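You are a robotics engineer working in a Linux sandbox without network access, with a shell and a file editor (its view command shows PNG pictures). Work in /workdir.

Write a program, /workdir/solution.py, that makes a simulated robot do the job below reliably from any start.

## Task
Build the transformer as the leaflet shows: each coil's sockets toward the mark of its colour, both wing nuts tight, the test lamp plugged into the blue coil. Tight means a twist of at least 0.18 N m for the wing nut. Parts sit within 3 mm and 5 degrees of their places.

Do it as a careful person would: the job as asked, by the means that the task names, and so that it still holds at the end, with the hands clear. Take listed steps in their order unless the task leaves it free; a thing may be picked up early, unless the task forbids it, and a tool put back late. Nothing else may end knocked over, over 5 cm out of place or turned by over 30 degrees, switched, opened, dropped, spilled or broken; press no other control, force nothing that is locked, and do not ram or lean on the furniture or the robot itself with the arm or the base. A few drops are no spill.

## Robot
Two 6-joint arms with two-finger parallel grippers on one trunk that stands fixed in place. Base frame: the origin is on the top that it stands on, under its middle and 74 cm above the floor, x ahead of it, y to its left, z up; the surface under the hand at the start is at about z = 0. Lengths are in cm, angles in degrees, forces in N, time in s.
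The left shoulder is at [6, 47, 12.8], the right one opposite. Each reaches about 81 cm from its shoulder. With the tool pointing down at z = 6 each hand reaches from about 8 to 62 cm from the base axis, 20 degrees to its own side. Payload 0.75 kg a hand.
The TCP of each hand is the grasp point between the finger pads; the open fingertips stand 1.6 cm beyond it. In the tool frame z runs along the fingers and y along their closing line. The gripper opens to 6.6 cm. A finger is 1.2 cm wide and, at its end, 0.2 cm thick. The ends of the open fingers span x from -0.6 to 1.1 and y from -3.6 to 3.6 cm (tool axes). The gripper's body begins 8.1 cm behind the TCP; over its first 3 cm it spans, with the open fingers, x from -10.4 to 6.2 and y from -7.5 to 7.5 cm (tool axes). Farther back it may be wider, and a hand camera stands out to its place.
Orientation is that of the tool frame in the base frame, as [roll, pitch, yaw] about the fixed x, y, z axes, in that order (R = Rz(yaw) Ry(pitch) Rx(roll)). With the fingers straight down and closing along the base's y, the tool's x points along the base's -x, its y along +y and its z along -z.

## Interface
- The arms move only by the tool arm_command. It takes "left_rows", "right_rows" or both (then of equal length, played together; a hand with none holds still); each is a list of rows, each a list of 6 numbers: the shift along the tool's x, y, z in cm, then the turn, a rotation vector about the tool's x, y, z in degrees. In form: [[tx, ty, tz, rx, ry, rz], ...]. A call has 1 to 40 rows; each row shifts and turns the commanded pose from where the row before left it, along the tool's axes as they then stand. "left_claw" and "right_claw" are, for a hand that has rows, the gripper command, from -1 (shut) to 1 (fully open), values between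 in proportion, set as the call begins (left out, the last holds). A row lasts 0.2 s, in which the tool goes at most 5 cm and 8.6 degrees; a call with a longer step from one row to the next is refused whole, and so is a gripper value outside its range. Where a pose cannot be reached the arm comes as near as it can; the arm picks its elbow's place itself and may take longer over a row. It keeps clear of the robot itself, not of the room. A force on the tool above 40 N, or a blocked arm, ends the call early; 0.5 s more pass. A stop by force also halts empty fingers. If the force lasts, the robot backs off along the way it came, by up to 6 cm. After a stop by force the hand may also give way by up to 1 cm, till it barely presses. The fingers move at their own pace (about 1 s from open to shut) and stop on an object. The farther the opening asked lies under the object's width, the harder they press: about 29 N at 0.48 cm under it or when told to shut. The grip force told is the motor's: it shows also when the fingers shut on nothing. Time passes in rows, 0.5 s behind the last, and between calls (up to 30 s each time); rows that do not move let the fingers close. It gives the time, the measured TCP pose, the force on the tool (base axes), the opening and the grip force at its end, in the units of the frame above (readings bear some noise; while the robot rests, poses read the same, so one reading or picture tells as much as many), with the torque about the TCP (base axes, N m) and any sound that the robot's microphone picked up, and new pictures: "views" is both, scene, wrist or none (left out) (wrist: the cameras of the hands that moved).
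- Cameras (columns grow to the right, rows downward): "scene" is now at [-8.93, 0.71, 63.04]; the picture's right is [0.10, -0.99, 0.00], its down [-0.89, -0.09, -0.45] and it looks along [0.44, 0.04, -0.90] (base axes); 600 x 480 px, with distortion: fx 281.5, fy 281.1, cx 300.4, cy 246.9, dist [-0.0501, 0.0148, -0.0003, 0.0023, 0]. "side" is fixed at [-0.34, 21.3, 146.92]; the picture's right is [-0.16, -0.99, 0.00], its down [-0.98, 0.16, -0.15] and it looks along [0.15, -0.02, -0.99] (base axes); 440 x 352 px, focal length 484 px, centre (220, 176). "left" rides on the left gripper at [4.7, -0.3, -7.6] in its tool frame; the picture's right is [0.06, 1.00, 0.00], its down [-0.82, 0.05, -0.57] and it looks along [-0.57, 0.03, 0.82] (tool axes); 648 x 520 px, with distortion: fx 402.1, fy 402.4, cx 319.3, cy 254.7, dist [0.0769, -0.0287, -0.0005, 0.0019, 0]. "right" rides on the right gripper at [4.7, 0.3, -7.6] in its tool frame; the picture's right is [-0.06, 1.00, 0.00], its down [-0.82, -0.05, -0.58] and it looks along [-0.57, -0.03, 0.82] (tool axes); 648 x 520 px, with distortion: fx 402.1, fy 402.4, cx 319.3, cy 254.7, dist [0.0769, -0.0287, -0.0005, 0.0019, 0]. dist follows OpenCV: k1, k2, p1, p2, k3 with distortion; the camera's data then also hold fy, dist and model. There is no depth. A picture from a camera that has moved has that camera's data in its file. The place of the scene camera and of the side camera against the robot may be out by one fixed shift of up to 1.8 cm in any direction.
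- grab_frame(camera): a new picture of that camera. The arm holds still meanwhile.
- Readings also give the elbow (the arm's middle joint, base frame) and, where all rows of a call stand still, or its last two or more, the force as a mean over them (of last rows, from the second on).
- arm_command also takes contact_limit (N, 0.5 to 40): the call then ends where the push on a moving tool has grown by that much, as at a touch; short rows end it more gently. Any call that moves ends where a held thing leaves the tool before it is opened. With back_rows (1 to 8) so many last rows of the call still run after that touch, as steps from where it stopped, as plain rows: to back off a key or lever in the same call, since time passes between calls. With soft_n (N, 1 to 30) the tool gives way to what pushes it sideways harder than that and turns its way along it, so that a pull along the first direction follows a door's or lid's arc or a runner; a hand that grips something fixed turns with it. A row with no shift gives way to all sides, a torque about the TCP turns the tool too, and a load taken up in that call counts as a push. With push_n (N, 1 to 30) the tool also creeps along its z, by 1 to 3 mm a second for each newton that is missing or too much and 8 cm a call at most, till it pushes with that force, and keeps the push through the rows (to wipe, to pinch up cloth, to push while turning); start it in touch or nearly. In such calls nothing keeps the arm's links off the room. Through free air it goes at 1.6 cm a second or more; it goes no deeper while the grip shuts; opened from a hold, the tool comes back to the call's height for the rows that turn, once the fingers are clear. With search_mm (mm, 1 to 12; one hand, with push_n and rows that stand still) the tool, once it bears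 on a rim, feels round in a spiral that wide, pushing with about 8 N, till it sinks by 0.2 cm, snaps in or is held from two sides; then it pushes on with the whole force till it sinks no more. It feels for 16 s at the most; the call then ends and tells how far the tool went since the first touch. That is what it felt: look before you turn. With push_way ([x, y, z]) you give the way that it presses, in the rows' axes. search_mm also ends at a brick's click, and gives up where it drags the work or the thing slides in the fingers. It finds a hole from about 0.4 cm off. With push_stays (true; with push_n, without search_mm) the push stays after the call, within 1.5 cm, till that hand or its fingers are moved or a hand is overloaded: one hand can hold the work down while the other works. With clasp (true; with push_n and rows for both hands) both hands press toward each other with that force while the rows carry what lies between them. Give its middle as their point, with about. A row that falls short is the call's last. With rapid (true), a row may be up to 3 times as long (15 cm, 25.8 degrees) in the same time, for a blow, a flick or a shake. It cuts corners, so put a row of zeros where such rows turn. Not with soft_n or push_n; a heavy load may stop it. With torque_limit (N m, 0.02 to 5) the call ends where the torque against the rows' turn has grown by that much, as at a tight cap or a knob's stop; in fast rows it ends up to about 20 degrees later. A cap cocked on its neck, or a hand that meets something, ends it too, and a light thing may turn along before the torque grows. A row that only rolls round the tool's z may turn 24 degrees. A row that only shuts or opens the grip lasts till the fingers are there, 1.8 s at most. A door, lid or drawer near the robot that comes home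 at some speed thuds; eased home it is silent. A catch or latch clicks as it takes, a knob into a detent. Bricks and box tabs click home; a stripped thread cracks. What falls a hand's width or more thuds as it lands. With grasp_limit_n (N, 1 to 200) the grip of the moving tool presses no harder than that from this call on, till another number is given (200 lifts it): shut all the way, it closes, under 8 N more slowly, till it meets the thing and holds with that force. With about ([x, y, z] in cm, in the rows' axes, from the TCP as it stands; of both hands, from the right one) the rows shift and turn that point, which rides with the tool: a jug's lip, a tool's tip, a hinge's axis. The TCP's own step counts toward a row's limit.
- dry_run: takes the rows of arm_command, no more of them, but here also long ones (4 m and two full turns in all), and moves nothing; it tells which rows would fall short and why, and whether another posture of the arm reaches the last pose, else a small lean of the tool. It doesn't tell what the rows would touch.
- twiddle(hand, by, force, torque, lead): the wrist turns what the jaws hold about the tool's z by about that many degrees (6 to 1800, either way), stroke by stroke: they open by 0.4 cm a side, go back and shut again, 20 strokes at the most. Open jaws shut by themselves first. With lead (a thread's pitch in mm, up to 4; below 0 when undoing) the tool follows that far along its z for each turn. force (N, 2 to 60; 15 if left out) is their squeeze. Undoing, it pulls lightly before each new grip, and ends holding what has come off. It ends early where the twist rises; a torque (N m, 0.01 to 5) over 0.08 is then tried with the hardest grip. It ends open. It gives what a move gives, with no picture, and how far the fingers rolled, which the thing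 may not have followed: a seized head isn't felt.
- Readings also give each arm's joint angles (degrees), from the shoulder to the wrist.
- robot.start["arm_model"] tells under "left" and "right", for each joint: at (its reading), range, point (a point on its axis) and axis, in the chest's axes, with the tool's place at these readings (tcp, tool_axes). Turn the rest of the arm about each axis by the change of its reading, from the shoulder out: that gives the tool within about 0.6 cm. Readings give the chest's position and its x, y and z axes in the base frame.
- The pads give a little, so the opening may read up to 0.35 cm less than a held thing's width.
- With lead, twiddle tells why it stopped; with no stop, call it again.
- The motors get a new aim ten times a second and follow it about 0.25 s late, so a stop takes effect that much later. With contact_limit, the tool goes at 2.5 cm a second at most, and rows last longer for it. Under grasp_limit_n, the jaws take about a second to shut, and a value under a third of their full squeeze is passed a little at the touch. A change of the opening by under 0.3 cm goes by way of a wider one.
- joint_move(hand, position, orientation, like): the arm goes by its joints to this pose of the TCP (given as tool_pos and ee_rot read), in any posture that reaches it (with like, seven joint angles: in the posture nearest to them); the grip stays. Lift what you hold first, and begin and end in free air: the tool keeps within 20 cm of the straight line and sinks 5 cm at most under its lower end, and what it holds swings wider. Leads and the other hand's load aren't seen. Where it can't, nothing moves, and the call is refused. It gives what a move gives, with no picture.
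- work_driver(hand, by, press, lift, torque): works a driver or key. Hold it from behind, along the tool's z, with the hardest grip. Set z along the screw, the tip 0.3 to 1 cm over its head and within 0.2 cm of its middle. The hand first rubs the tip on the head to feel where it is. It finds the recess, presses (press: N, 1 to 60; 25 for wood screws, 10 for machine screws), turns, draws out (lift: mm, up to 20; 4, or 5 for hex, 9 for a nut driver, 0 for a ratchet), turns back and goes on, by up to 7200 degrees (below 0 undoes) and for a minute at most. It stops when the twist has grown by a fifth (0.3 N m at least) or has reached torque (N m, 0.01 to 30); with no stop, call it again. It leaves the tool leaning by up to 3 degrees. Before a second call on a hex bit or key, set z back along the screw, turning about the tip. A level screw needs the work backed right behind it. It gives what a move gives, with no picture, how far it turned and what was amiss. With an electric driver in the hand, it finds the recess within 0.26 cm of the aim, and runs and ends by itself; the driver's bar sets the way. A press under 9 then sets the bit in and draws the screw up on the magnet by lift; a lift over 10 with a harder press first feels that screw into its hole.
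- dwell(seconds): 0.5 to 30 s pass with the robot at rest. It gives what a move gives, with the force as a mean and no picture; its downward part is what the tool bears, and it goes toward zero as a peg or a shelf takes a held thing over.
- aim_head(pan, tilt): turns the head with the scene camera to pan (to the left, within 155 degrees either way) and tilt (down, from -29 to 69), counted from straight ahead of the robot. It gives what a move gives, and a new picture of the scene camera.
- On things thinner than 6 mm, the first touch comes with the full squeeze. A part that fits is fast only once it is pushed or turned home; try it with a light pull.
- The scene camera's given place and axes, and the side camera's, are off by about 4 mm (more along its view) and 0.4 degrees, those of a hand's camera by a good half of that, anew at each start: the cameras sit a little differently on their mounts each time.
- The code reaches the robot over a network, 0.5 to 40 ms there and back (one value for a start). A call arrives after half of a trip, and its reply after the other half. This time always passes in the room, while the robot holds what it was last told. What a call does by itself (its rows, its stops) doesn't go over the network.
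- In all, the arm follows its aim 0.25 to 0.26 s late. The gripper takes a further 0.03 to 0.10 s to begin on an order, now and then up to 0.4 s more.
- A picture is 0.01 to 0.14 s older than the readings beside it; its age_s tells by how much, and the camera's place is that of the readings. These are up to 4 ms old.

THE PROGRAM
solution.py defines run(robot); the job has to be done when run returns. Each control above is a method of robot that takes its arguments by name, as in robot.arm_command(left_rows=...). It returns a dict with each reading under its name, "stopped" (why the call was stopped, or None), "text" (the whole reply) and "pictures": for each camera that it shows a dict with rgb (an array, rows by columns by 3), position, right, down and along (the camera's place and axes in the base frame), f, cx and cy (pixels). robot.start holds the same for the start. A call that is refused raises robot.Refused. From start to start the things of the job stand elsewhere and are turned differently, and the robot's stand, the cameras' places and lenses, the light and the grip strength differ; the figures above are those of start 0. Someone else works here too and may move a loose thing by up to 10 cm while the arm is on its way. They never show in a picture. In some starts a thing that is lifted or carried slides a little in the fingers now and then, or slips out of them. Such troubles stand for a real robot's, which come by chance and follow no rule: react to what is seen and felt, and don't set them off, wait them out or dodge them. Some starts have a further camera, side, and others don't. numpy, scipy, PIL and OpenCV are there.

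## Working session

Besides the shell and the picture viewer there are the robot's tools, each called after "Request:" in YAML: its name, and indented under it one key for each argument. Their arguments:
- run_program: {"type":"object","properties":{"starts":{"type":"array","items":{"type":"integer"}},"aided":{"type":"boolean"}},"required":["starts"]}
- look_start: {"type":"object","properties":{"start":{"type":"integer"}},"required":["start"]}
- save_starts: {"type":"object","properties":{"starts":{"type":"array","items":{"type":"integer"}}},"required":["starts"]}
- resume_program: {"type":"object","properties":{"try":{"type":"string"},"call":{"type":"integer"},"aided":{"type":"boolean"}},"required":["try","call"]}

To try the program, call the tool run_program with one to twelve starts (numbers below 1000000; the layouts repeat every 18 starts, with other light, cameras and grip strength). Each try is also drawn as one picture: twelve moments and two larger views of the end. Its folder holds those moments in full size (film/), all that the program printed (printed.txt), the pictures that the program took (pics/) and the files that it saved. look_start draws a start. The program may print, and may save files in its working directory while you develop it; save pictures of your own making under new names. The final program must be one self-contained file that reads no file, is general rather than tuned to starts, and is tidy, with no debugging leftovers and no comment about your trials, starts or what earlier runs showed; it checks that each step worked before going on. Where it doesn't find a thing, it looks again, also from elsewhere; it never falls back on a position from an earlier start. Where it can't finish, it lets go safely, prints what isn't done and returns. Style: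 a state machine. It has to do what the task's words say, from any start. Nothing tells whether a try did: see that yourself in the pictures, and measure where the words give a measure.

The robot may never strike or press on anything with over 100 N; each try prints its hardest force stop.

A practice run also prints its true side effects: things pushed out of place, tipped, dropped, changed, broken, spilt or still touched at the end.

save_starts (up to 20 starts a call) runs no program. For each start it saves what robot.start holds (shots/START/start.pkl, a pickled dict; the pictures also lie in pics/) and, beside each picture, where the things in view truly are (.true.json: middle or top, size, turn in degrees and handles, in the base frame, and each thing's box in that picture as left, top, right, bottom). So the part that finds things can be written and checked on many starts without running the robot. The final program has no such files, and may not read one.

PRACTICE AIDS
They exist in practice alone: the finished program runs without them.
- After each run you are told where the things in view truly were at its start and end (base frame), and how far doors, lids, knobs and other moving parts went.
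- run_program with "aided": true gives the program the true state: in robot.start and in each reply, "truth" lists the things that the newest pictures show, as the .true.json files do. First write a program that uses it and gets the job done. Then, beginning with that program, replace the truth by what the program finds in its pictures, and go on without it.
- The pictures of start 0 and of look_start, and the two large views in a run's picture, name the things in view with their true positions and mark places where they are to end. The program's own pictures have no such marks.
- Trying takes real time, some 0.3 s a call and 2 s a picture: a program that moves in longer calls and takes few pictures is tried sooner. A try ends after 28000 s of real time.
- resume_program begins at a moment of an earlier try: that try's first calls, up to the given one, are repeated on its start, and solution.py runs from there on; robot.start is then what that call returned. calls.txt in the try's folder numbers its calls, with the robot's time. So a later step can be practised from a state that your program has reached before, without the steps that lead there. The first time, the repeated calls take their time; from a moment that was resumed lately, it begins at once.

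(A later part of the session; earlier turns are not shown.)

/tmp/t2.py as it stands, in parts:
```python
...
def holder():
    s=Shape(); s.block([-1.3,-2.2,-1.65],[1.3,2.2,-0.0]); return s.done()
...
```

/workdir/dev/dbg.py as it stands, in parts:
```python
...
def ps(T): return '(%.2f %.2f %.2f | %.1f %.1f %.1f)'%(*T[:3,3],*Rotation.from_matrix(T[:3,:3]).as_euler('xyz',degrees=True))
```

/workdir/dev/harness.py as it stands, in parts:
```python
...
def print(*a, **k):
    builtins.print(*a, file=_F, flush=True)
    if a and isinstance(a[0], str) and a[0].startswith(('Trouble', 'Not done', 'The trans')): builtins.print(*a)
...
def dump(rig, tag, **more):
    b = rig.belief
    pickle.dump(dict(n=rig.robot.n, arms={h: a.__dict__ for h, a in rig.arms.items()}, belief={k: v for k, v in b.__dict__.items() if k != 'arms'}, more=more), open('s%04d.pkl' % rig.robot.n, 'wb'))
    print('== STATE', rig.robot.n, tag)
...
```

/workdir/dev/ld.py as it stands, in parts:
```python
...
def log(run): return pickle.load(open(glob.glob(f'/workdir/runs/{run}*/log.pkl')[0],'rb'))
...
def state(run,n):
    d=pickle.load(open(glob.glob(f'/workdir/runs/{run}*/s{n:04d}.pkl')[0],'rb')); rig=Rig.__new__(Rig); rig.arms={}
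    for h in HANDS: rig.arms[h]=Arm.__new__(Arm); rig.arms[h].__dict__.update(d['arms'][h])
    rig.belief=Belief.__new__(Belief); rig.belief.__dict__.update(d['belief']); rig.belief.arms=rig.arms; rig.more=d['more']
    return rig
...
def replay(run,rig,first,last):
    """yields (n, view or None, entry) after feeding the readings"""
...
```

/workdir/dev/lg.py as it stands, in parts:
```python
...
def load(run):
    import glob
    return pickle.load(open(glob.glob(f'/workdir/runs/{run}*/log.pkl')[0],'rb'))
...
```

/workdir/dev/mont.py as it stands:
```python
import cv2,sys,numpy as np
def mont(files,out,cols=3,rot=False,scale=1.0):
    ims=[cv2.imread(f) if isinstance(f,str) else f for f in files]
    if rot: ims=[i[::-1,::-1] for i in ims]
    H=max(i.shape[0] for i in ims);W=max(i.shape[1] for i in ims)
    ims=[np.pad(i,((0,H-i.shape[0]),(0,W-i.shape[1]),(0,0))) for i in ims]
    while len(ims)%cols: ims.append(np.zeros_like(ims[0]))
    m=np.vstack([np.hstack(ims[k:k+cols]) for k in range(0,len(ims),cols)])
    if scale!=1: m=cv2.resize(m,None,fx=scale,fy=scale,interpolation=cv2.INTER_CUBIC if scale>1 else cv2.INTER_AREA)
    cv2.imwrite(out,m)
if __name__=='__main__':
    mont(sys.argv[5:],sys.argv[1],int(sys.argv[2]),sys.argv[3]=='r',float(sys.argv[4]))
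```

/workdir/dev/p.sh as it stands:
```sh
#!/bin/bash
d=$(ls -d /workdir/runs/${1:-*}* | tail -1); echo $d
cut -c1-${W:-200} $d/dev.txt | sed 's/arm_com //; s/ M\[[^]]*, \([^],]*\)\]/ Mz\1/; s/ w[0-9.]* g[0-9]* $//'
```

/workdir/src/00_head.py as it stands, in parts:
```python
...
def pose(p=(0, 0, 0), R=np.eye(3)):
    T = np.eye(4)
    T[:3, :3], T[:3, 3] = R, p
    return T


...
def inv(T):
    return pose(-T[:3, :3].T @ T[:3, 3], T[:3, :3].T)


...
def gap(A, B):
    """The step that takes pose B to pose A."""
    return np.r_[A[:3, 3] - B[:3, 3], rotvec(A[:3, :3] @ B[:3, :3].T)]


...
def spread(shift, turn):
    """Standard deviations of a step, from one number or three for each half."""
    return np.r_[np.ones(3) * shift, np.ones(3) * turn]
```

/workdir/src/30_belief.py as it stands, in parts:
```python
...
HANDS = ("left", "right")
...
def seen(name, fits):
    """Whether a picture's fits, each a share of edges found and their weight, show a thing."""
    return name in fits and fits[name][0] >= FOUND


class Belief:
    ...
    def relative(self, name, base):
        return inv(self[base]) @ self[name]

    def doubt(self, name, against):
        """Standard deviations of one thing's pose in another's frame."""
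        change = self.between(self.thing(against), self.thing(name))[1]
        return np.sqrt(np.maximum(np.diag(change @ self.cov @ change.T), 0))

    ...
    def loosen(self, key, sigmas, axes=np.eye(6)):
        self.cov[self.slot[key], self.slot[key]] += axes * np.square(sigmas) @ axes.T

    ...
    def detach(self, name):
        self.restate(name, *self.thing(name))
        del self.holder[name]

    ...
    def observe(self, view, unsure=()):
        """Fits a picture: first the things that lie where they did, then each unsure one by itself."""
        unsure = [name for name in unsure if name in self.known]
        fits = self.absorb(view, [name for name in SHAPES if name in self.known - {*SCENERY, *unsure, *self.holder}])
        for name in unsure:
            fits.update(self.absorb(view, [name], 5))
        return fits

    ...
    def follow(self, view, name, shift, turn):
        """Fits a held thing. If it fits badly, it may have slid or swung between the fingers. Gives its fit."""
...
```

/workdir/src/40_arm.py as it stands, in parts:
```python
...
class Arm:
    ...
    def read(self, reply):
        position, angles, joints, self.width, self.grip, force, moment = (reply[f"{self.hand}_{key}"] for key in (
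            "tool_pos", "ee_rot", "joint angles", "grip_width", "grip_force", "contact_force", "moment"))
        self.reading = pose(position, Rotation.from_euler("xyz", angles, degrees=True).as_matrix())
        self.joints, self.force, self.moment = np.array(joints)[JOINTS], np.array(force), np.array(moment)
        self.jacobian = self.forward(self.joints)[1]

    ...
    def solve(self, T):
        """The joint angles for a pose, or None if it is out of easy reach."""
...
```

```bash
cd /workdir && cat dev/dbg.py dev/harness.py dev/job.py; W=220 dev/p.sh 018_start0 | head -90
```

```text
def overlay(b,view,names=None,label=''):
    im=cv2.resize(np.ascontiguousarray(np.uint8(view.image)[:,:,::-1]),None,fx=2,fy=2,interpolation=cv2.INTER_CUBIC)
    names=list(b.known)+([view.camera] if view.camera in HANDS else []) if names is None else names
    cam=b.camera(view)
    for n,rows in b.visible(view,names).items():
        px,nr,_=view.project(b.between(cam,b.thing(n))[0],rows)
        for p,q in zip(px,nr):
            t=q[::-1]*[1,-1]; a,c=(p+.25-t*1.2)*2*16,(p+.25+t*1.2)*2*16
            cv2.line(im,tuple(int(v) for v in a),tuple(int(v) for v in c),(0,255,255) if n in b.holder else (0,255,0),1,cv2.LINE_AA,4)
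    if view.camera in HANDS: im=np.ascontiguousarray(im[::-1,::-1])
    cv2.putText(im,label,(5,30),0,.9,(255,0,255),2)
    return im
def DEBUG(*a): a[0] is None or print('    ',*[ps(v) if getattr(v,'shape',0)==(4,4) else v for v in a])
def ps(T): return '(%.2f %.2f %.2f | %.1f %.1f %.1f)'%(*T[:3,3],*Rotation.from_matrix(T[:3,:3]).as_euler('xyz',degrees=True))

# ---- dev harness
import pickle, base64, time as _time, builtins, traceback
np.set_printoptions(suppress=True, linewidth=220, precision=2)
_F = open('dev.txt', 'w')
def print(*a, **k):
    builtins.print(*a, file=_F, flush=True)
    if a and isinstance(a[0], str) and a[0].startswith(('Trouble', 'Not done', 'The trans')): builtins.print(*a)
class Spy:
    def __init__(s, robot, n=0):
        s.r, s.start, s.Refused, s.n, s.log, s.truth, s.rig = robot, robot.start, robot.Refused, n, [], robot.start.get('truth'), None
    def __getattr__(s, k):
        def f(**a):
            try: r = getattr(s.r, k)(**a)
            finally: s.n += 1
            if r.get('truth'): s.truth = r['truth']
            s.log.append((s.n, k, a, {q: v for q, v in r.items() if q != 'pictures'}, {h: x.command for h, x in s.rig.arms.items()} if s.rig else None))
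            if k not in ('grab_frame', 'aim_head', 'dry_run'):
                h = a.get('hand') or ('left' if 'left_rows' in a else 'right')
                extra = [l for l in r['text'].split('\n') if not l.startswith(('left_', 'right_', 'chest', 'head', 'time_s', 'left joints', 'right joints')) and l.strip()]
                print('  #%d %.0fs %s %s p%s F%s M%s w%.2f g%.0f %s' % (s.n, r['time_s'], k[:7], h[0], r[h + '_tool_pos'], r[h + '_contact_force'], r[h + '_moment'], r[h + '_grip_width'], r[h + '_grip_force'], extra or r['stopped'] or ''))
            return r
        return f
TRUE = {'iron core': 'core', 'iron yoke': 'yoke', 'test lamp': 'lamp', 'core stand': 'stand', 'red coil': 0, 'blue coil': 0, 'clamp bar': 0, 'wing nut': 0}
def truth(spy, *names):
    names = ['wing nut' if 'nut' in n else n for n in names]
    for t in spy.truth or []:
        if t['name'] in TRUE and (not names or (TRUE[t['name']] or t['name']) in names): print('   TRUE', t['name'], t['centre'], t['yaw'], t['tilt'], t['foot_top_z'])
def watch(rig):
    spy = rig.robot; spy.rig = rig
    old = Belief.observe
    def observe(b, view, unsure=()):
        f = old(b, view, unsure)
        print('  #%d look %s' % (spy.n, view.camera), ' '.join('%s %.2f/%d' % (n, *v) for n, v in f.items()), *['| %s %s' % (n, ps(b.value[n])) for n in b.holder])
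        if unsure and f.get(unsure[0], (0, 0))[0] < FOUND: truth(spy, *unsure)
        cv2.imwrite('o%04d%s.jpg' % (spy.n, view.camera[0]), overlay(b, view, label=str(spy.n)), [1, 80])
        return f
    Belief.observe = observe
def dump(rig, tag, **more):
    b = rig.belief
    pickle.dump(dict(n=rig.robot.n, arms={h: a.__dict__ for h, a in rig.arms.items()}, belief={k: v for k, v in b.__dict__.items() if k != 'arms'}, more=more), open('s%04d.pkl' % rig.robot.n, 'wb'))
    print('== STATE', rig.robot.n, tag)
def dumpviews(rig, views):
    pickle.dump([dict(v.__dict__, image=np.uint8(v.image), cache={}) for v in views], open('v%04d.pkl' % rig.robot.n, 'wb'))
def restore(robot):
    d = pickle.loads(base64.b64decode(STATE))
    rig = Rig.__new__(Rig); rig.robot = Spy(robot, d['n']); rig.arms = {}
    for h in HANDS:
        rig.arms[h] = Arm.__new__(Arm); rig.arms[h].__dict__.update(d['arms'][h])
    rig.belief = Belief.__new__(Belief); rig.belief.__dict__.update(d['belief']); rig.belief.arms = rig.arms
    return rig, d['more']
def run(robot):
    rig, more = restore(robot) if STATE else (Rig(Spy(robot)), None)
    watch(rig)
    try: main(rig, more)
    except Exception: print(traceback.format_exc()); raise
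    finally:
        pickle.dump(rig.robot.log, open('log.pkl', 'wb')); print('cpu', _time.process_time())
def main(rig, more):
    global Rig
    R = Rig; Rig = lambda r: rig; job = Job(rig.robot); Rig = R
    def hook(state):
        if isinstance(state, list): return dumpviews(rig, state) or ''
        d = {k: v for k, v in job.__dict__.items() if k not in ('rig', 'handler', 'robot', 'belief', 'planner', 'hook', 'grasp')}
        g = job.grasp and (job.grasp.hand, tuple(job.grasp.handle), job.grasp.tool, tuple(job.grasp.seat))
        if state.__name__ in ('confirm', 'recover', 'place', 'put_down', 'screw', 'release', 'tighten', 'plug'): truth(rig.robot, job.name, 'stand')
        dump(rig, '%s %s' % (state.__name__, job.name), job=d, grasp=g, state=state.__name__)
    job.hook = hook
    state = job.locate
    if more:
        job.__dict__.update(more['job']); g = more['grasp']; state = getattr(job, more['state'])
        job.grasp = g and Grasp(g[0], Handle(*g[1]), g[2], Seat(*g[3]))
    job.run(state)
/workdir/runs/018_start0
== STATE 0 locate core
  #1 2s l p[29.84, 32.01, 26.22] F[3.2, -2.8, 1.3] Mz-0.01
  #2 5s r p[29.81, -32.17, 26.07] F[4.2, 2.5, 3.3] Mz-0.03
== STATE 4 survey core
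  #5 24s l p[23.98, 31.17, 24.23] F[3.3, -2.1, 2.9] Mz0.01
  #6 26s r p[24.26, -22.84, 24.03] F[-3.4, -2.7, -1.7] Mz-0.02
  #9 look scene stand 0.76/339
  #9 look right stand 0.77/346
  #9 look left stand 0.78/337
     support {'stand': 1.16} 
     cand red coil left 0.91 (21.01 28.88 1.00 | -0.0 -0.0 7.1)
     cand red coil left 0.21 (21.01 28.87 1.00 | -0.0 0.0 -83.1)
     cand blue coil left 1.03 (21.17 19.85 1.01 | 0.0 -0.0 -6.9)
     cand blue coil left 0.16 (21.16 19.88 1.00 | -0.0 -0.1 83.4)
     cand clamp bar left 0.68 (24.19 -16.71 1.81 | -0.0 -0.0 -1.1)
     cand core left 0.79 (30.79 25.26 1.00 | -0.0 0.0 -0.9)
     cand yoke left 0.70 (32.81 -21.82 0.99 | -0.0 0.0 85.0)
     cand lamp left 0.63 (16.51 -21.60 2.66 | -0.0 -0.0 -0.3)
     cand lamp left 0.17 (16.08 -21.47 2.66 | -0.0 -0.0 160.3)
     cand first nut left 0.47 (17.83 -15.29 0.99 | -0.0 0.0 107.9)
     cand second nut right 0.49 (15.51 -10.07 0.99 | 0.0 0.0 109.1)
== STATE 9 choose core
     grasp left (0.00 3.70 5.72 | 180.0 0.0 180.0) stand (0.00 0.00 0.00 | 0.0 0.0 0.0)
== STATE 9 pick core
  #10 39s r p[24.35, -31.46, 23.81] F[3.6, 2.4, 3.8] Mz-0.03
  #11 42s l p[30.45, 28.52, 11.52] F[0.0, -0.9, 1.6] Mz-0.01
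  #12 look left core 0.69/100
  #13 44s l p[30.53, 28.52, 7.25] F[0.5, -0.1, 3.2] Mz0.04
  #14 look left core 0.81/70
  #15 45s l p[30.62, 28.45, 6.56] F[-3.1, 2.6, 2.0] Mz0.02
  #16 46s l p[30.77, 28.5, 6.79] F[3.2, -2.8, -2.0] Mz0.05
  #17 48s l p[30.79, 28.47, 6.8] F[2.9, -1.5, 0.0] Mz0.02
  #18 49s l p[30.62, 28.71, 8.59] F[-1.0, -0.6, -10.3] Mz-0.05
     held {'core': array([ 0.76, 57.1 ])}
  #19 look left  | core (0.05 -3.71 5.74 | 179.9 0.1 180.0)
   TRUE iron core [30.4, 24.8, 6.3] -90.0 1 [2.6, 10.0]
== STATE 19 place core
  #20 53s l p[20.88, 7.52, 11.8] F[-0.3, -0.3, -2.5] Mz0.0
     held {'core': array([ 0.64, 58.6 ])}
  #21 look left stand 0.39/58 blue coil 0.34/45 | core (0.09 -3.69 5.81 | -179.9 -1.0 -180.0)
  #22 55s l p[20.95, 7.36, 10.9] F[1.4, -3.0, -3.1] Mz0.0
  #23 56s l p[20.94, 7.3, 10.79] F[-1.9, 6.9, 2.9] Mz-0.04
  #24 57s l p[20.95, 7.3, 10.79] F[-1.8, 5.9, -0.2] Mz-0.02
  #25 58s l p[20.96, 7.29, 10.79] F[-0.6, 3.5, 4.4] Mz-0.08
  #26 59s l p[20.97, 7.29, 10.78] F[0.3, 2.6, 3.6] Mz-0.03
     held {'core': array([ 0.65, 57.1 ])}
  #27 look left stand 0.36/59 blue coil 0.34/24 | core (0.07 -3.67 5.82 | -179.6 -0.7 180.0)
  #28 60s l p[21.03, 7.3, 10.78] F[-0.4, 4.1, 5.9] Mz-0.03
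  #29 61s l p[21.06, 7.29, 10.77] F[-0.9, 6.9, 5.7] Mz0.0
  #30 62s l p[21.06, 7.27, 10.76] F[-1.2, 6.7, 4.5] Mz0.04
  #31 63s l p[21.07, 7.27, 10.76] F[-0.6, 3.5, 4.5] Mz0.01
  #32 64s l p[21.07, 7.26, 10.76] F[0.2, 3.2, 6.2] Mz-0.01
  #33 65s l p[21.08, 7.26, 10.76] F[-0.9, 5.0, 7.2] Mz0.0
     hover (0.14 -0.04 2.36 | 0.1 1.6 -0.2) [0.24 0.14 0.13 0.31 0.34 0.31]
  #34 66s l p[21.05, 7.19, 10.74] F[-0.9, 5.8, 10.0] Mz-0.05
     level (0.10 -0.10 2.33 | 0.2 1.8 -0.1)
  #35 67s l p[21.01, 6.93, 10.57] F[2.2, -3.8, 14.8] Mz0.01
     level (0.08 -0.46 2.23 | -0.7 1.6 -0.2)
  #36 68s l p[21.01, 6.93, 10.57] F[1.5, -1.1, 7.0] Mz-0.01
     level (0.08 -0.46 2.23 | -0.7 1.6 -0.2)
  #37 69s l p[21.0, 6.96, 10.56] F[2.2, -4.2, 15.5] Mz0.01
     level (0.11 -0.49 2.26 | -1.3 1.4 0.0)
     held {'core': array([ 0.55, 47.6 ])}
  #38 look left stand 0.32/70 blue coil 0.39/15 | core (-0.06 -3.67 6.40 | -179.5 14.7 -179.6)
     end (0.23 -0.50 1.67 | -1.3 -14.0 0.1)
  #39 71s l p[21.98, 7.35, 10.65] F[-3.8, 5.3, -4.7] Mz0.01
  #40 72s l p[21.98, 7.31, 10.65] F[1.9, -5.7, -2.3] Mz-0.02
  #41 73s l p[22.21, 7.34, 10.66] F[4.4, -9.0, -6.1] Mz-0.03
  #42 74s l p[22.2, 7.34, 10.75] F[3.3, -7.4, -8.1] Mz-0.01
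  #43 75s l p[22.22, 7.33, 11.09] F[3.7, -7.3, -7.7] Mz0.01
     held {'core': array([ 0.56, 44.6 ])}
  #44 look left stand 0.21/97 blue coil 0.52/24 | core (-0.45 -3.67 6.55 | -179.5 15.8 -179.6)
  #45 76s l p[22.24, 7.25, 11.46] F[4.7, -9.6, -5.5] Mz-0.07
  #46 77s l p[22.19, 7.23, 11.47] F[3.3, -6.9, -6.4] Mz-0.01
  #47 78s l p[22.31, 7.28, 11.09] F[-0.5, -0.4, -2.2] Mz0.02
  #48 79s l p[22.18, 7.36, 11.13] F[3.2, -6.2, -8.7] Mz0.07
  #49 80s l p[22.21, 7.44, 11.34] F[2.1, -4.5, -8.5] Mz0.0
  #50 81s l p[22.21, 7.43, 11.37] F[2.2, -3.5, -7.6] Mz-0.04
     hover (-0.12 0.07 2.23 | -0.1 -1.1 0.1) [0.1  0.08 0.11 0.32 0.34 0.3 ]
  #51 82s l p[22.3, 7.33, 11.18] F[0.0, -0.6, -2.4] Mz-0.05
     level (0.00 -0.04 2.05 | -0.3 -1.4 -0.0)
  #52 83s l p[22.29, 7.34, 10.82] F[-1.7, 3.0, -4.4] Mz-0.03
     level (-0.03 0.02 1.67 | 0.2 -1.1 0.1)
  #53 84s l p[22.3, 7.33, 10.65] F[-2.6, 4.5, -2.1] Mz-0.07
     level (-0.03 0.02 1.49 | 0.3 -1.0 0.0)
  #54 85s l p[22.31, 7.21, 10.64] F[-3.0, 7.1, 4.3] Mz0.03
     level (-0.04 -0.10 1.49 | 0.3 -0.8 0.1)
  #55 86s l p[22.32, 7.06, 10.57] F[1.1, -2.9, 12.1] Mz-0.04
     level (0.07 -0.40 1.50 | -0.8 -1.0 1.1)
```

```bash
cd /workdir && python dev/mont.py /tmp/m.jpg 2 n 0.7 runs/018_start0/o0009l.jpg runs/018_start0/o0019l.jpg runs/018_start0/o0021l.jpg runs/018_start0/o0027l.jpg
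```

```text
(no output)
```

View /tmp/m.jpg

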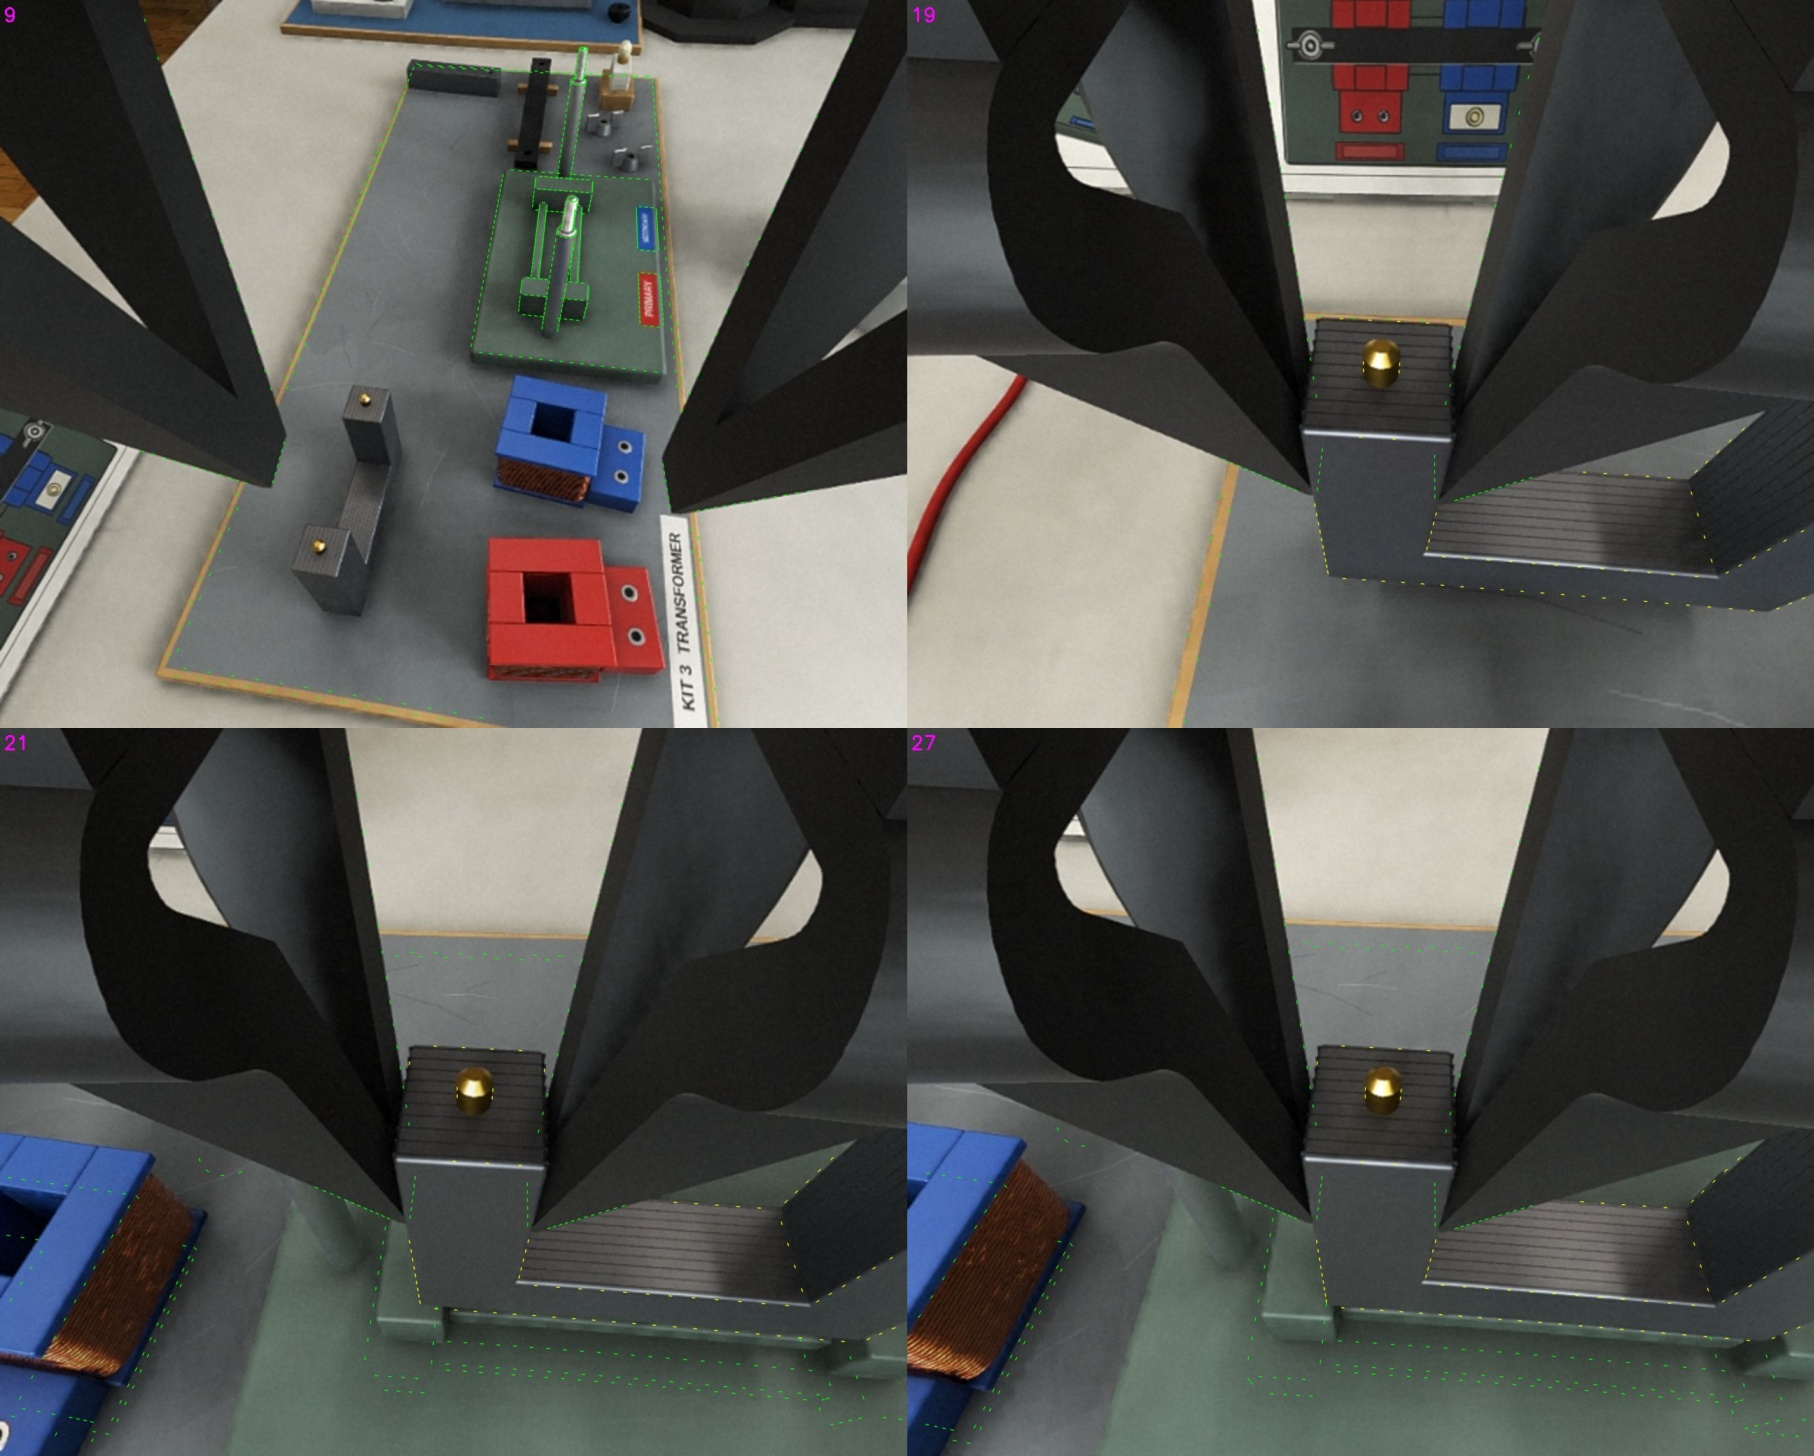

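```bash
cd /workdir && cat > /tmp/a.py <<'E'
exec(open('/workdir/dev/ld.py').read())
run='018_start0'
rig=state(run,19); b=rig.belief
print('stand',ps(b['stand']), [ (t['name'],t['centre']) for t in log(run)[8][3].get('truth',[]) if 'stand' in t['name'] or 'core' in t['name']])
for h in HANDS: print(h,b.value[h,'joints'],b.value[h,'residue'],np.sqrt(np.diag(b.cov))[b.slot[h,'joints']])
print('scene',b.value['scene'])
for n,v,e in replay(run,rig,19,21):
    if v is not None:
        print(b.follow(v,'core',0.08,1.5))
        cov=b.cov.copy(); val=dict(b.value)
        print(b.doubt('stand','left'), ps(b.relative('stand','left')))
        for s,t in ((0,0),(.3,.7),(.6,1.5),(1,2.5)):
            b.cov=cov.copy(); b.value=dict(val)
            b.loosen(('left','residue'),spread(s,t))
            t0=time.time(); f=b.observe(v); print(s,t,f,ps(b.relative('stand','left')),time.time()-t0, b.value['left','residue'], b.value['left','joints'])
E
OPENBLAS_NUM_THREADS=1 python /tmp/a.py; grep -n "TRUE" runs/018_start0/dev.txt | head -20
```

```text
stand (21.45 3.86 2.79 | -0.0 -0.0 -1.1) [('iron core', [30.6, 24.5, 4.6])]
left [-1.16 -0.8   0.79  0.2  -1.17  2.47] [-0.01  0.01 -0.08 -0.02 -0.04 -0.  ] [0.39 0.28 0.3  0.18 0.22 0.58]
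right [-0.6   0.39 -0.82  3.62  1.66  1.66] [ 0.01  0.    0.01 -0.01  0.03 -0.  ] [0.34 0.3  0.35 0.23 0.29 0.55]
scene [-0.13 -0.   -0.03  0.14  0.07 -1.11]
{'core': (np.float64(0.6748005240745266), np.float64(58.1))}
[0.23 0.13 0.12 0.25 0.25 0.28] (0.09 -4.10 9.10 | 178.8 0.1 -179.9)
0 0 {'stand': (np.float64(0.3276289651729864), np.float64(57.52)), 'blue coil': (np.float64(0.21546150748105825), np.float64(44.099999999999994))} (0.09 -4.10 9.10 | 178.8 0.1 -179.9) 0.11613321304321289 [-0.    0.   -0.02 -0.   -0.01 -0.  ] [-1.16 -0.8   0.79  0.19 -1.17  2.48]
0.3 0.7 {'stand': (np.float64(0.3743697926745218), np.float64(62.02)), 'blue coil': (np.float64(0.26308158284807504), np.float64(36.3))} (0.09 -4.10 9.10 | 178.8 0.1 -179.9) 0.2026505470275879 [-0.    0.   -0.02 -0.   -0.01 -0.  ] [-1.16 -0.8   0.79  0.19 -1.17  2.48]
0.6 1.5 {'stand': (np.float64(0.7273173995492149), np.float64(38.919999999999995)), 'blue coil': (np.float64(0.7368564955904243), np.float64(29.799999999999997))} (-0.83 -3.90 7.81 | 179.9 -0.3 179.9) 0.16293072700500488 [-0.88 -0.01 -1.37 -1.09 -0.32 -0.23] [-1.03 -0.77  0.78  0.18 -1.2   2.64]
1 2.5 {'stand': (np.float64(0.7122462734116771), np.float64(38.919999999999995)), 'blue coil': (np.float64(0.7352713651356644), np.float64(29.799999999999997))} (-0.83 -3.90 7.80 | 179.9 -0.3 179.9) 0.46782636642456055 [-0.95 -0.03 -1.39 -1.06 -0.39 -0.23] [-1.13 -0.79  0.79  0.19 -1.18  2.51]
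36:   TRUE iron core [30.4, 24.8, 6.3] -90.0 1 [2.6, 10.0]
93:   TRUE iron core [21.7, 3.1, 8.0] -90.0 13 [3.8, 12.2]
94:   TRUE core stand [20.3, 3.0, 7.2] -90.0 0 [1.0, 13.4]
97:   TRUE iron core [21.7, 3.1, 10.3] -89.0 11 [6.3, 14.2]
98:   TRUE core stand [20.3, 3.0, 7.2] -90.0 0 [1.0, 13.4]
109:   TRUE iron core [30.9, 3.1, 4.8] -91.0 13 [1.0, 8.7]
110:   TRUE core stand [20.3, 3.0, 7.2] -90.0 0 [1.0, 13.4]
129:   TRUE iron core [30.0, 3.2, 6.3] -91.0 1 [2.6, 10.0]
130:   TRUE core stand [20.3, 3.0, 7.2] -90.0 0 [1.0, 13.4]
250:   TRUE iron core [21.6, 2.9, 6.4] -90.0 0 [2.8, 10.0]
251:   TRUE core stand [20.4, 3.0, 7.2] -90.0 0 [1.0, 13.4]
259:   TRUE iron core [21.6, 2.9, 6.4] -90.0 0 [2.8, 10.0]
260:   TRUE core stand [20.4, 3.0, 7.2] -90.0 0 [1.0, 13.4]
274:   TRUE red coil [19.6, 27.7, 6.0] -82.0 1 [3.8, 8.2]
275:   TRUE core stand [20.4, 3.0, 7.2] -90.0 0 [1.0, 13.4]
281:   TRUE red coil [20.0, 6.2, 12.7] -90.0 1 [10.6, 14.9]
282:   TRUE core stand [20.4, 3.0, 7.2] -90.0 0 [1.0, 13.4]
285:   TRUE red coil [19.9, 6.3, 14.2] -90.0 1 [12.1, 16.4]
286:   TRUE core stand [20.4, 3.0, 7.2] -90.0 0 [1.0, 13.4]
295:   TRUE red coil [28.3, 6.8, 4.7] -179.0 9 [2.2, 7.2]
```

```bash
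cd /workdir && cat > /tmp/b.py <<'E'
exec(open('/workdir/dev/ld.py').read())
import os
out=[]
for st in map(int,sys.argv[1].split(',')):
    run='018_start%d'%st
    ns=sorted(int(f[-8:-4]) for f in glob.glob(f'/workdir/runs/{run}/s0*.pkl'))
    S=pose([26.6-5*(st==0),-2+5*(st<2),2.8])
    for n0,n1 in zip(ns,ns[1:]):
        rig=state(run,n0); b=rig.belief; s=rig.more['state']; name=rig.more['job']['name']
        if s not in ('place','survey','release','choose','confirm','inspect'): continue
        if s=='release' and name in b.holder: b.detach(name)
        k=0
        for n,v,e in replay(run,rig,n0,n1):
            if v is None or v.camera=='scene': continue
            k+=1
            if k>2: break
            h=v.camera
            held=[x for x in b.holder if b.holder[x]==h]
            for x in held: b.follow(v,x,.08,1.5)
            prior=inv(b['stand'])@b[h]; d0=b.doubt(h,'stand')
            b.loosen((h,'residue'),spread(.6,1.5))
            f=b.observe(v)
            if seen('stand',f):
                T=S@inv(b['stand'])@b[h]; a=rig.arms[h]; d=b.doubt(h,'stand')
                out.append(dict(st=st,n=n,h=h,s=s,name=name,held=held,T=T,reading=a.reading,q=a.joints,J=a.jacobian,d=d,inn=gap(T,S@prior),d0=d0,k=k,arm=dict(a.__dict__),fit=f['stand']))
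                print(st,n,h,s,name,k,'inn',out[-1]['inn'],'dq',np.linalg.solve(a.jacobian,gap(T,a.reading)),'q',np.round(a.joints),flush=True)
pickle.dump(out,open('/tmp/err%s.pkl'%sys.argv[1][0],'wb'))
E
(OPENBLAS_NUM_THREADS=1 python /tmp/b.py 0,1,2,4 > /tmp/b0.txt &  OPENBLAS_NUM_THREADS=1 python /tmp/b.py 5,6,7,8 > /tmp/b5.txt; wait); grep -E "^(0|2) " /tmp/b0.txt | cut -c1-190 | head -70
```

```text
0 21 left place core 1 inn [-0.96 -0.03 -1.37 -1.06 -0.39 -0.22] dq [ 0.32  0.13  2.1   0.32 -4.53  4.85] q [70. 16. 90. -0. 76. 65.]
0 27 left place core 2 inn [-0.3  -0.1   0.53 -0.61  0.73  0.36] dq [ 0.23 -0.24  1.37  1.19 -3.59  4.89] q [70. 16. 91. -1. 73. 65.]
0 77 left place core 1 inn [-0.21  0.06 -1.42  0.04 -1.82 -0.28] dq [ 0.58  0.68  1.55 -1.46 -4.03  5.5 ] q [69. 16. 90.  0. 76. 64.]
0 80 left place core 2 inn [-0.71  0.02  0.83 -0.45  0.69  0.17] dq [ 0.98 -0.31  1.11 -0.5  -2.6   5.92] q [69. 16. 92. -1. 73. 64.]
0 178 left survey red coil 1 inn [-0.02  0.09  0.28 -0.07 -0.08 -0.05] dq [ 0.68 -0.63  0.35  0.2  -0.93  5.37] q [ 42. -21. 109.   0.  93. -52.]
0 179 right survey red coil 2 inn [ 0.02 -0.05  0.05 -0.03  0.05 -0.2 ] dq [-2.59 -0.01 -0.52  3.63  1.76 -1.33] q [ 54. -12. 101.  -4.  90. -37.]
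0 213 left survey red coil 1 inn [-0.06  0.05  0.04  0.02  0.04  0.07] dq [ 0.67 -0.58  0.51  0.27 -1.16  5.38] q [ 43. -21. 109.   0.  93. -52.]
0 214 right survey red coil 2 inn [ 0.01  0.01 -0.01  0.06  0.04  0.01] dq [-2.51 -0.13 -0.39  3.51  1.65 -1.26] q [ 54. -13. 102.  -3.  90. -38.]
0 248 left survey red coil 1 inn [-0.08  0.04  0.04  0.01 -0.02  0.01] dq [ 0.77 -0.63  0.48  0.22 -1.09  5.42] q [ 43. -21. 109.   0.  93. -51.]
0 249 right survey red coil 2 inn [-0.04  0.01 -0.    0.04 -0.07 -0.01] dq [-2.35 -0.1  -0.43  3.36  1.7  -1.04] q [ 54. -12. 101.  -4.  90. -37.]
0 283 left survey red coil 1 inn [-0.07  0.03  0.04  0.07 -0.1   0.05] dq [ 0.81 -0.61  0.48  0.16 -1.12  5.51] q [ 43. -20. 109.   0.  93. -52.]
0 284 right survey red coil 2 inn [-0.02  0.01 -0.01  0.01 -0.02  0.03] dq [-2.32 -0.11 -0.43  3.33  1.72 -1.04] q [ 54. -13. 102.  -3.  89. -38.]
0 318 left survey red coil 1 inn [-0.06  0.03  0.03  0.08 -0.03  0.03] dq [ 0.83 -0.53  0.42  0.19 -1.08  5.46] q [ 43. -21. 109.   0.  94. -51.]
0 319 right survey red coil 2 inn [-0.05  0.01 -0.01  0.03 -0.   -0.01] dq [-2.23 -0.14 -0.39  3.27  1.73 -0.9 ] q [ 54. -13. 102.  -3.  90. -37.]
0 353 left survey red coil 1 inn [-0.05  0.04  0.04  0.04 -0.    0.02] dq [ 0.74 -0.55  0.41  0.23 -1.05  5.37] q [ 43. -20. 109.   0.  92. -52.]
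0 354 right survey red coil 2 inn [-0.04 -0.01 -0.03  0.07 -0.05 -0.01] dq [-2.23 -0.17 -0.35  3.23  1.65 -0.87] q [ 54. -12. 101.  -3.  90. -38.]
0 388 left survey red coil 1 inn [-0.03  0.01  0.05  0.1   0.01  0.02] dq [ 0.76 -0.48  0.35  0.25 -1.02  5.39] q [ 43. -20. 108.   0.  93. -52.]
0 389 right survey red coil 2 inn [-0.03  0.01 -0.04  0.04  0.04  0.03] dq [-2.24 -0.08 -0.4   3.27  1.7  -0.9 ] q [ 54. -12. 102.  -3.  89. -38.]
2 7 left survey core 1 inn [-0.41  0.44  0.11  2.28 -0.89 -3.13] dq [ 0.34  0.53 -0.77 -2.25  1.22 -2.66] q [ 44.  -8.  97.   0.  91. -46.]
2 8 right survey core 2 inn [-1.27  0.3   0.35  2.59 -0.2   4.36] dq [-0.35 -1.28  0.57  1.9  -1.05 -4.86] q [ 38. -14. 102.   0.  91. -51.]
2 21 left place core 1 inn [-0.16 -0.01 -0.09 -0.   -0.05  0.06] dq [ 0.3   0.72 -0.9  -2.14  1.18 -2.55] q [65. 30. 68.  2. 83. 68.]
2 26 left place core 2 inn [-0.02  0.08 -0.04 -0.33 -0.1  -0.1 ] dq [ 0.24  0.3  -0.13 -2.1   0.49 -2.74] q [65. 30. 70.  2. 80. 68.]
2 41 left release core 1 inn [-0.08 -0.04 -0.04  0.16 -0.4  -0.05] dq [ 0.47  0.55 -0.64 -2.44  0.93 -2.48] q [65. 28. 65.  2. 85. 68.]
2 56 left place red coil 1 inn [-0.   -0.12  0.1   0.2   0.1   0.04] dq [ 0.3   1.08 -1.77 -2.17  1.89 -2.57] q [ 65.  29.  62.   2.  88. -21.]
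2 59 left place red coil 2 inn [-0.04  0.03 -0.09 -0.02 -0.03  0.07] dq [ 0.32  0.83 -1.16 -2.19  1.47 -2.48] q [ 65.  29.  66.   2.  84. -22.]
2 79 left release red coil 1 inn [-0.03 -0.03  0.01  0.06 -0.    0.01] dq [ 0.3   0.74 -1.06 -2.16  1.45 -2.52] q [ 66.  29.  66.   2.  84. -21.]
2 96 left place blue coil 2 inn [ 1.    0.35  0.82  0.66  2.77 -1.43] dq [-1.4   2.89 -6.34 -0.93  6.81 -5.98] q [ 66.  30.  66.  11.  65. -24.]
2 118 left release blue coil 1 inn [ 0.01  0.02  0.14  0.22  0.12 -0.07] dq [ 0.23  0.76 -1.22 -2.07  1.69 -2.5 ] q [ 65.  30.  65.  12.  65. -24.]
2 129 right place yoke 1 inn [-0.13  0.13 -0.22  0.63 -0.19 -0.11] dq [-0.23 -1.19  1.75  2.32 -2.56 -4.58] q [ 66.  29.  66.  -2.  86. -20.]
2 134 right place yoke 2 inn [-0.05  0.04 -0.04 -0.22 -0.01  0.02] dq [-0.14 -0.9   1.31  2.22 -2.11 -4.53] q [ 66.  30.  68.  -3.  84. -20.]
2 161 right release yoke 1 inn [-0.05  0.04 -0.02  0.08 -0.16 -0.02] dq [-0.03 -0.83  1.15  2.06 -1.94 -4.37] q [ 66.  29.  61.  -2.  91. -20.]
2 172 right place clamp bar 1 inn [ 0.02  0.08 -0.11  0.22  0.02 -0.12] dq [-0.14 -0.72  1.    2.17 -1.83 -4.47] q [ 66.  29.  59.  -2.  94. -20.]
2 178 right place clamp bar 2 inn [-0.01 -0.01 -0.    0.06 -0.1   0.04] dq [-0.1  -0.81  1.13  2.08 -1.95 -4.48] q [ 66.  30.  61.  -2.  91. -20.]
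2 194 right release clamp bar 1 inn [-0.01  0.06 -0.   -0.05 -0.15 -0.05] dq [ 0.   -0.66  0.85  1.97 -1.64 -4.36] q [ 66.  30.  54.  -3.  98. -20.]
2 213 right release first nut 1 inn [-0.11 -0.06  0.03  1.51 -1.5  -0.03] dq [ 0.11 -3.25  5.68  1.46 -5.91 -4.08] q [57. 44. 51. -3. 79. 16.]
2 226 left place first nut 1 inn [ 0.01 -0.06  0.    0.16  0.55  0.1 ] dq [ 0.01  0.92 -1.12 -1.64  1.51 -2.84] q [64. 19. 75.  2. 84. 67.]
2 229 left place first nut 2 inn [ 0.   -0.02 -0.02  0.02 -0.22  0.05] dq [ 0.12  0.85 -0.98 -1.87  1.31 -2.7 ] q [64. 19. 78.  0. 80. 68.]
2 333 right place second nut 1 inn [-0.01  0.13 -0.05  0.19  0.09 -0.05] dq [-0.04 -0.62  0.71  2.15 -1.69 -4.48] q [61. 14. 83. -2. 84. 20.]
2 336 right place second nut 2 inn [-0.13 -0.02  0.06  0.1  -0.67 -0.02] dq [ 0.36 -1.05  1.2   1.57 -2.11 -3.96] q [61. 14. 86. -3. 81. 21.]
2 440 right place lamp 1 inn [ 0.01  0.05 -0.1   0.36  0.48  0.04] dq [-0.22 -0.65  0.85  2.54 -1.99 -4.85] q [ 74.  16.  90. -13.  72.  81.]
2 446 right place lamp 2 inn [-0.04  0.02 -0.01 -0.11 -0.03 -0.  ] dq [-0.09 -0.55  0.71  2.37 -1.77 -4.7 ] q [ 74.  17.  92. -16.  68.  83.]
2 465 left inspect lamp 1 inn [-0.02 -0.13  0.11  0.18  0.19  0.04] dq [ 0.58  0.94 -0.8  -2.13  1.07 -2.24] q [ 43.  -8.  96.   3.  91. -43.]
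2 466 right inspect lamp 2 inn [-0.07 -0.07  0.04  0.04 -0.19  0.03] dq [-0.18 -1.07  0.89  1.99 -1.6  -4.82] q [ 37. -11. 100.  -2.  94. -48.]
```

```bash
cd /workdir && cat > /tmp/c.py <<'E'
exec(open('/workdir/dev/ld.py').read())
D=pickle.load(open('/tmp/err0.pkl','rb'))+pickle.load(open('/tmp/err5.pkl','rb'))
A=[]
for st in sorted({d['st'] for d in D}):
    for h in HANDS:
        R=[d for d in D if d['st']==st and d['h']==h]
        if not R: continue
        # weighted joint fit
        H=np.zeros((6,6)); g=np.zeros(6)
        for d in R:
            W=np.diag(1/(np.r_[np.full(3,d['d'][:3].max()),d['d'][3:]]**2+spread(.05,.15)**2))
            H+=d['J'].T@W@d['J']; g+=d['J'].T@W@gap(d['T'],d['reading'])
        dq=np.linalg.solve(H,g); A.append(dq)
        res=np.array([gap(d['T'],d['reading'])-d['J']@dq for d in R])
        print(st,h,len(R),dq,'res',1.48*np.median(np.abs(res),0))
A=np.array(A); print(np.sqrt((A**2).mean(0)), A.mean(0))
for d in D:
    if d['name']=='core' and d['s']=='place' and d['k']==1 or d['name']=='yoke' and d['s']=='place' and d['k']==1: print(d['st'],d['n'],d['h'],d['name'],d['inn'],d['d0'][:3],d['d'][:3],np.round(d['fit'],2))
for st in (0,1,2,4,5,6,7,8):
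    run='018_start%d'%st; n=max(int(f[-8:-4]) for f in glob.glob(f'/workdir/runs/{run}/s0*.pkl')); b=state(run,n).belief
    print(st,'scene',b.value['scene'],ps(b['stand']),b.value['left','joints'],b.value['right','joints'])
E
OPENBLAS_NUM_THREADS=1 python /tmp/c.py
```

```text
0 left 11 [ 0.48  0.08  0.42  0.3  -1.58  5.14] res [0.41 0.22 0.41 0.08 0.27 0.07]
0 right 7 [-2.34 -0.11 -0.41  3.36  1.7  -1.04] res [0.03 0.01 0.01 0.08 0.1  0.05]
1 left 21 [-0.57 -0.05 -0.42  1.33  0.58 -0.38] res [0.05 0.06 0.06 0.12 0.12 0.17]
1 right 18 [-0.05  1.06 -1.48 -1.44  2.15  2.4 ] res [0.04 0.07 0.15 0.12 0.2  0.16]
2 left 12 [ 0.23  0.83 -1.16 -2.08  1.52 -2.78] res [0.05 0.05 0.12 0.11 0.25 0.29]
2 right 13 [-0.04 -0.73  0.91  2.08 -1.8  -4.48] res [0.05 0.1  0.08 0.08 0.16 0.11]
4 left 14 [-0.73 -0.51  0.19  1.9   0.19 -1.65] res [0.04 0.07 0.1  0.2  0.23 0.11]
4 right 14 [-0.17  0.04 -0.44 -0.7   0.68 -2.69] res [0.04 0.08 0.1  0.18 0.25 0.18]
5 left 12 [-1.45 -0.14 -0.42  2.97  1.67 -0.17] res [0.1  0.08 0.09 0.27 0.12 0.14]
5 right 16 [ 1.49 -0.06  0.18 -2.55 -1.69  1.39] res [0.07 0.09 0.05 0.12 0.15 0.27]
6 left 13 [-1.63 -1.37  1.23  4.47 -0.45 -3.33] res [0.09 0.09 0.16 0.2  0.38 0.3 ]
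6 right 15 [ 1.18  0.56 -0.25 -2.41 -0.57 -1.34] res [0.07 0.04 0.06 0.12 0.15 0.17]
7 left 13 [ 0.13  1.62 -2.32 -3.81  4.05 -0.04] res [0.04 0.07 0.13 0.21 0.33 0.2 ]
7 right 12 [-0.01  0.56 -0.95 -1.1   1.48  0.23] res [0.05 0.05 0.06 0.22 0.14 0.22]
8 left 11 [-0.46 -0.24  0.08  1.    0.37  0.77] res [0.06 0.05 0.07 0.19 0.24 0.1 ]
8 right 13 [ 0.22  0.92 -1.37 -1.57  2.09 -4.59] res [0.04 0.06 0.07 0.19 0.19 0.11]
[0.98 0.74 0.97 2.35 1.69 2.59] [-0.23  0.15 -0.39  0.11  0.65 -0.79]
0 21 left core [-0.96 -0.03 -1.37 -1.06 -0.39 -0.22] [0.23 0.12 0.12] [0.05 0.04 0.04] [ 0.73 38.92]
0 77 left core [-0.21  0.06 -1.42  0.04 -1.82 -0.28] [0.13 0.1  0.11] [0.06 0.03 0.04] [ 0.54 57.22]
1 20 left core [-0.28  0.01 -0.11 -0.65  0.01 -0.18] [0.13 0.1  0.1 ] [0.06 0.04 0.03] [ 0.69 53.32]
1 124 right yoke [ 0.02  0.16  0.01 -0.44  0.22  0.03] [0.12 0.09 0.11] [0.03 0.05 0.03] [ 0.79 64.9 ]
2 21 left core [-0.16 -0.01 -0.09 -0.   -0.05  0.06] [0.13 0.1  0.11] [0.04 0.04 0.03] [ 0.79 56.82]
2 129 right yoke [-0.13  0.13 -0.22  0.63 -0.19 -0.11] [0.16 0.11 0.11] [0.03 0.06 0.03] [ 0.79 56.25]
4 37 left core [-0.24 -0.14  0.02 -0.04  0.52 -0.04] [0.13 0.09 0.09] [0.06 0.04 0.03] [ 0.74 47.62]
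4 166 right yoke [-0.1   0.17  0.14  0.36  0.24  0.18] [0.13 0.09 0.1 ] [0.02 0.04 0.03] [ 0.81 58.05]
5 20 left core [-0.15  0.06 -0.23 -0.33 -0.13 -0.27] [0.22 0.11 0.11] [0.05 0.03 0.03] [ 0.7  70.87]
5 116 right yoke [ 0.05  0.13 -0.2   0.08 -0.1  -0.04] [0.17 0.11 0.11] [0.03 0.05 0.03] [ 0.8  60.85]
6 21 left core [-1.28  0.29  0.25 -0.87 -0.76 -1.09] [0.21 0.11 0.11] [0.05 0.04 0.04] [ 0.54 38.12]
6 163 right yoke [-0.07  0.01 -0.26 -0.4   0.13  0.01] [0.15 0.1  0.11] [0.03 0.05 0.03] [ 0.76 59.5 ]
7 20 left core [ 0.12  0.01  0.08  0.02 -0.4  -0.14] [0.13 0.1  0.11] [0.04 0.03 0.03] [ 0.73 68.87]
7 122 right yoke [-0.03  0.07  0.05  0.69  0.01 -0.26] [0.17 0.11 0.11] [0.03 0.06 0.03] [ 0.77 61.25]
8 22 left core [-0.05 -0.06  0.04 -0.06 -0.44 -0.06] [0.13 0.1  0.11] [0.04 0.03 0.03] [ 0.74 59.57]
8 133 right yoke [-0.17  0.03  0.01  0.04 -0.1   0.17] [0.16 0.11 0.11] [0.03 0.06 0.03] [ 0.8  55.25]
0 scene [ 0.65 -0.8   0.36 -0.01  0.71 -0.82] (21.55 3.01 2.79 | -0.0 0.2 -0.7) [ 0.26  0.11  0.04  0.41 -1.2   4.2 ] [-1.77 -0.31 -0.25  3.27  1.94  0.23]
1 scene [-1.07 -0.17  0.4  -0.49 -0.65 -0.63] (26.31 2.85 2.79 | 0.0 0.0 -0.3) [-0.15 -0.08 -0.25  1.36  0.47 -0.2 ] [ 0.2   0.31 -0.35 -1.47  1.81  2.91]
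2 scene [ 1.5  -0.22 -0.73 -0.06  0.41  0.51] (26.48 -1.69 2.80 | -0.0 0.1 0.4) [ 0.23 -0.18  0.61 -2.05  0.55 -2.26] [ 0.2  -0.22  0.08  2.1  -1.4  -4.81]
4 scene [ 0.14 -0.88  0.87  0.37  0.31 -0.14] (26.21 -2.13 2.80 | -0.1 -0.1 -0.2) [-0.27 -0.57  0.31  1.88  0.26 -1.38] [ 0.32 -0.52  0.39 -0.87  0.54 -2.16]
5 scene [ 0.72 -0.5   0.67 -0.25 -0.01  0.72] (26.48 -1.97 2.82 | -0.0 0.0 0.5) [-1.15 -0.22 -0.17  2.75  1.63  0.59] [ 1.6   0.01  0.05 -2.55 -1.53  0.84]
6 scene [-0.13 -0.94 -0.46  0.14 -0.23  0.24] (26.59 -2.06 2.80 | 0.0 0.0 0.4) [-1.62 -0.96  0.61  4.56  0.11 -2.69] [ 1.15  0.53 -0.26 -2.49 -0.47 -1.96]
7 scene [ 0.3   0.66 -0.73 -0.33  0.35  0.78] (25.91 -1.85 2.80 | -0.1 0.0 0.3) [ 0.77  0.55 -0.43 -3.72  3.14  0.53] [ 0.88  0.26 -0.47 -1.21  1.38  0.65]
8 scene [-0.86  0.2   0.34  0.19  0.16 -0.62] (26.41 -2.17 2.81 | -0.1 -0.0 -0.2) [-0.24 -0.05 -0.09  1.08  0.36  0.76] [ 0.36  0.55 -0.87 -1.65  2.14 -4.46]
```

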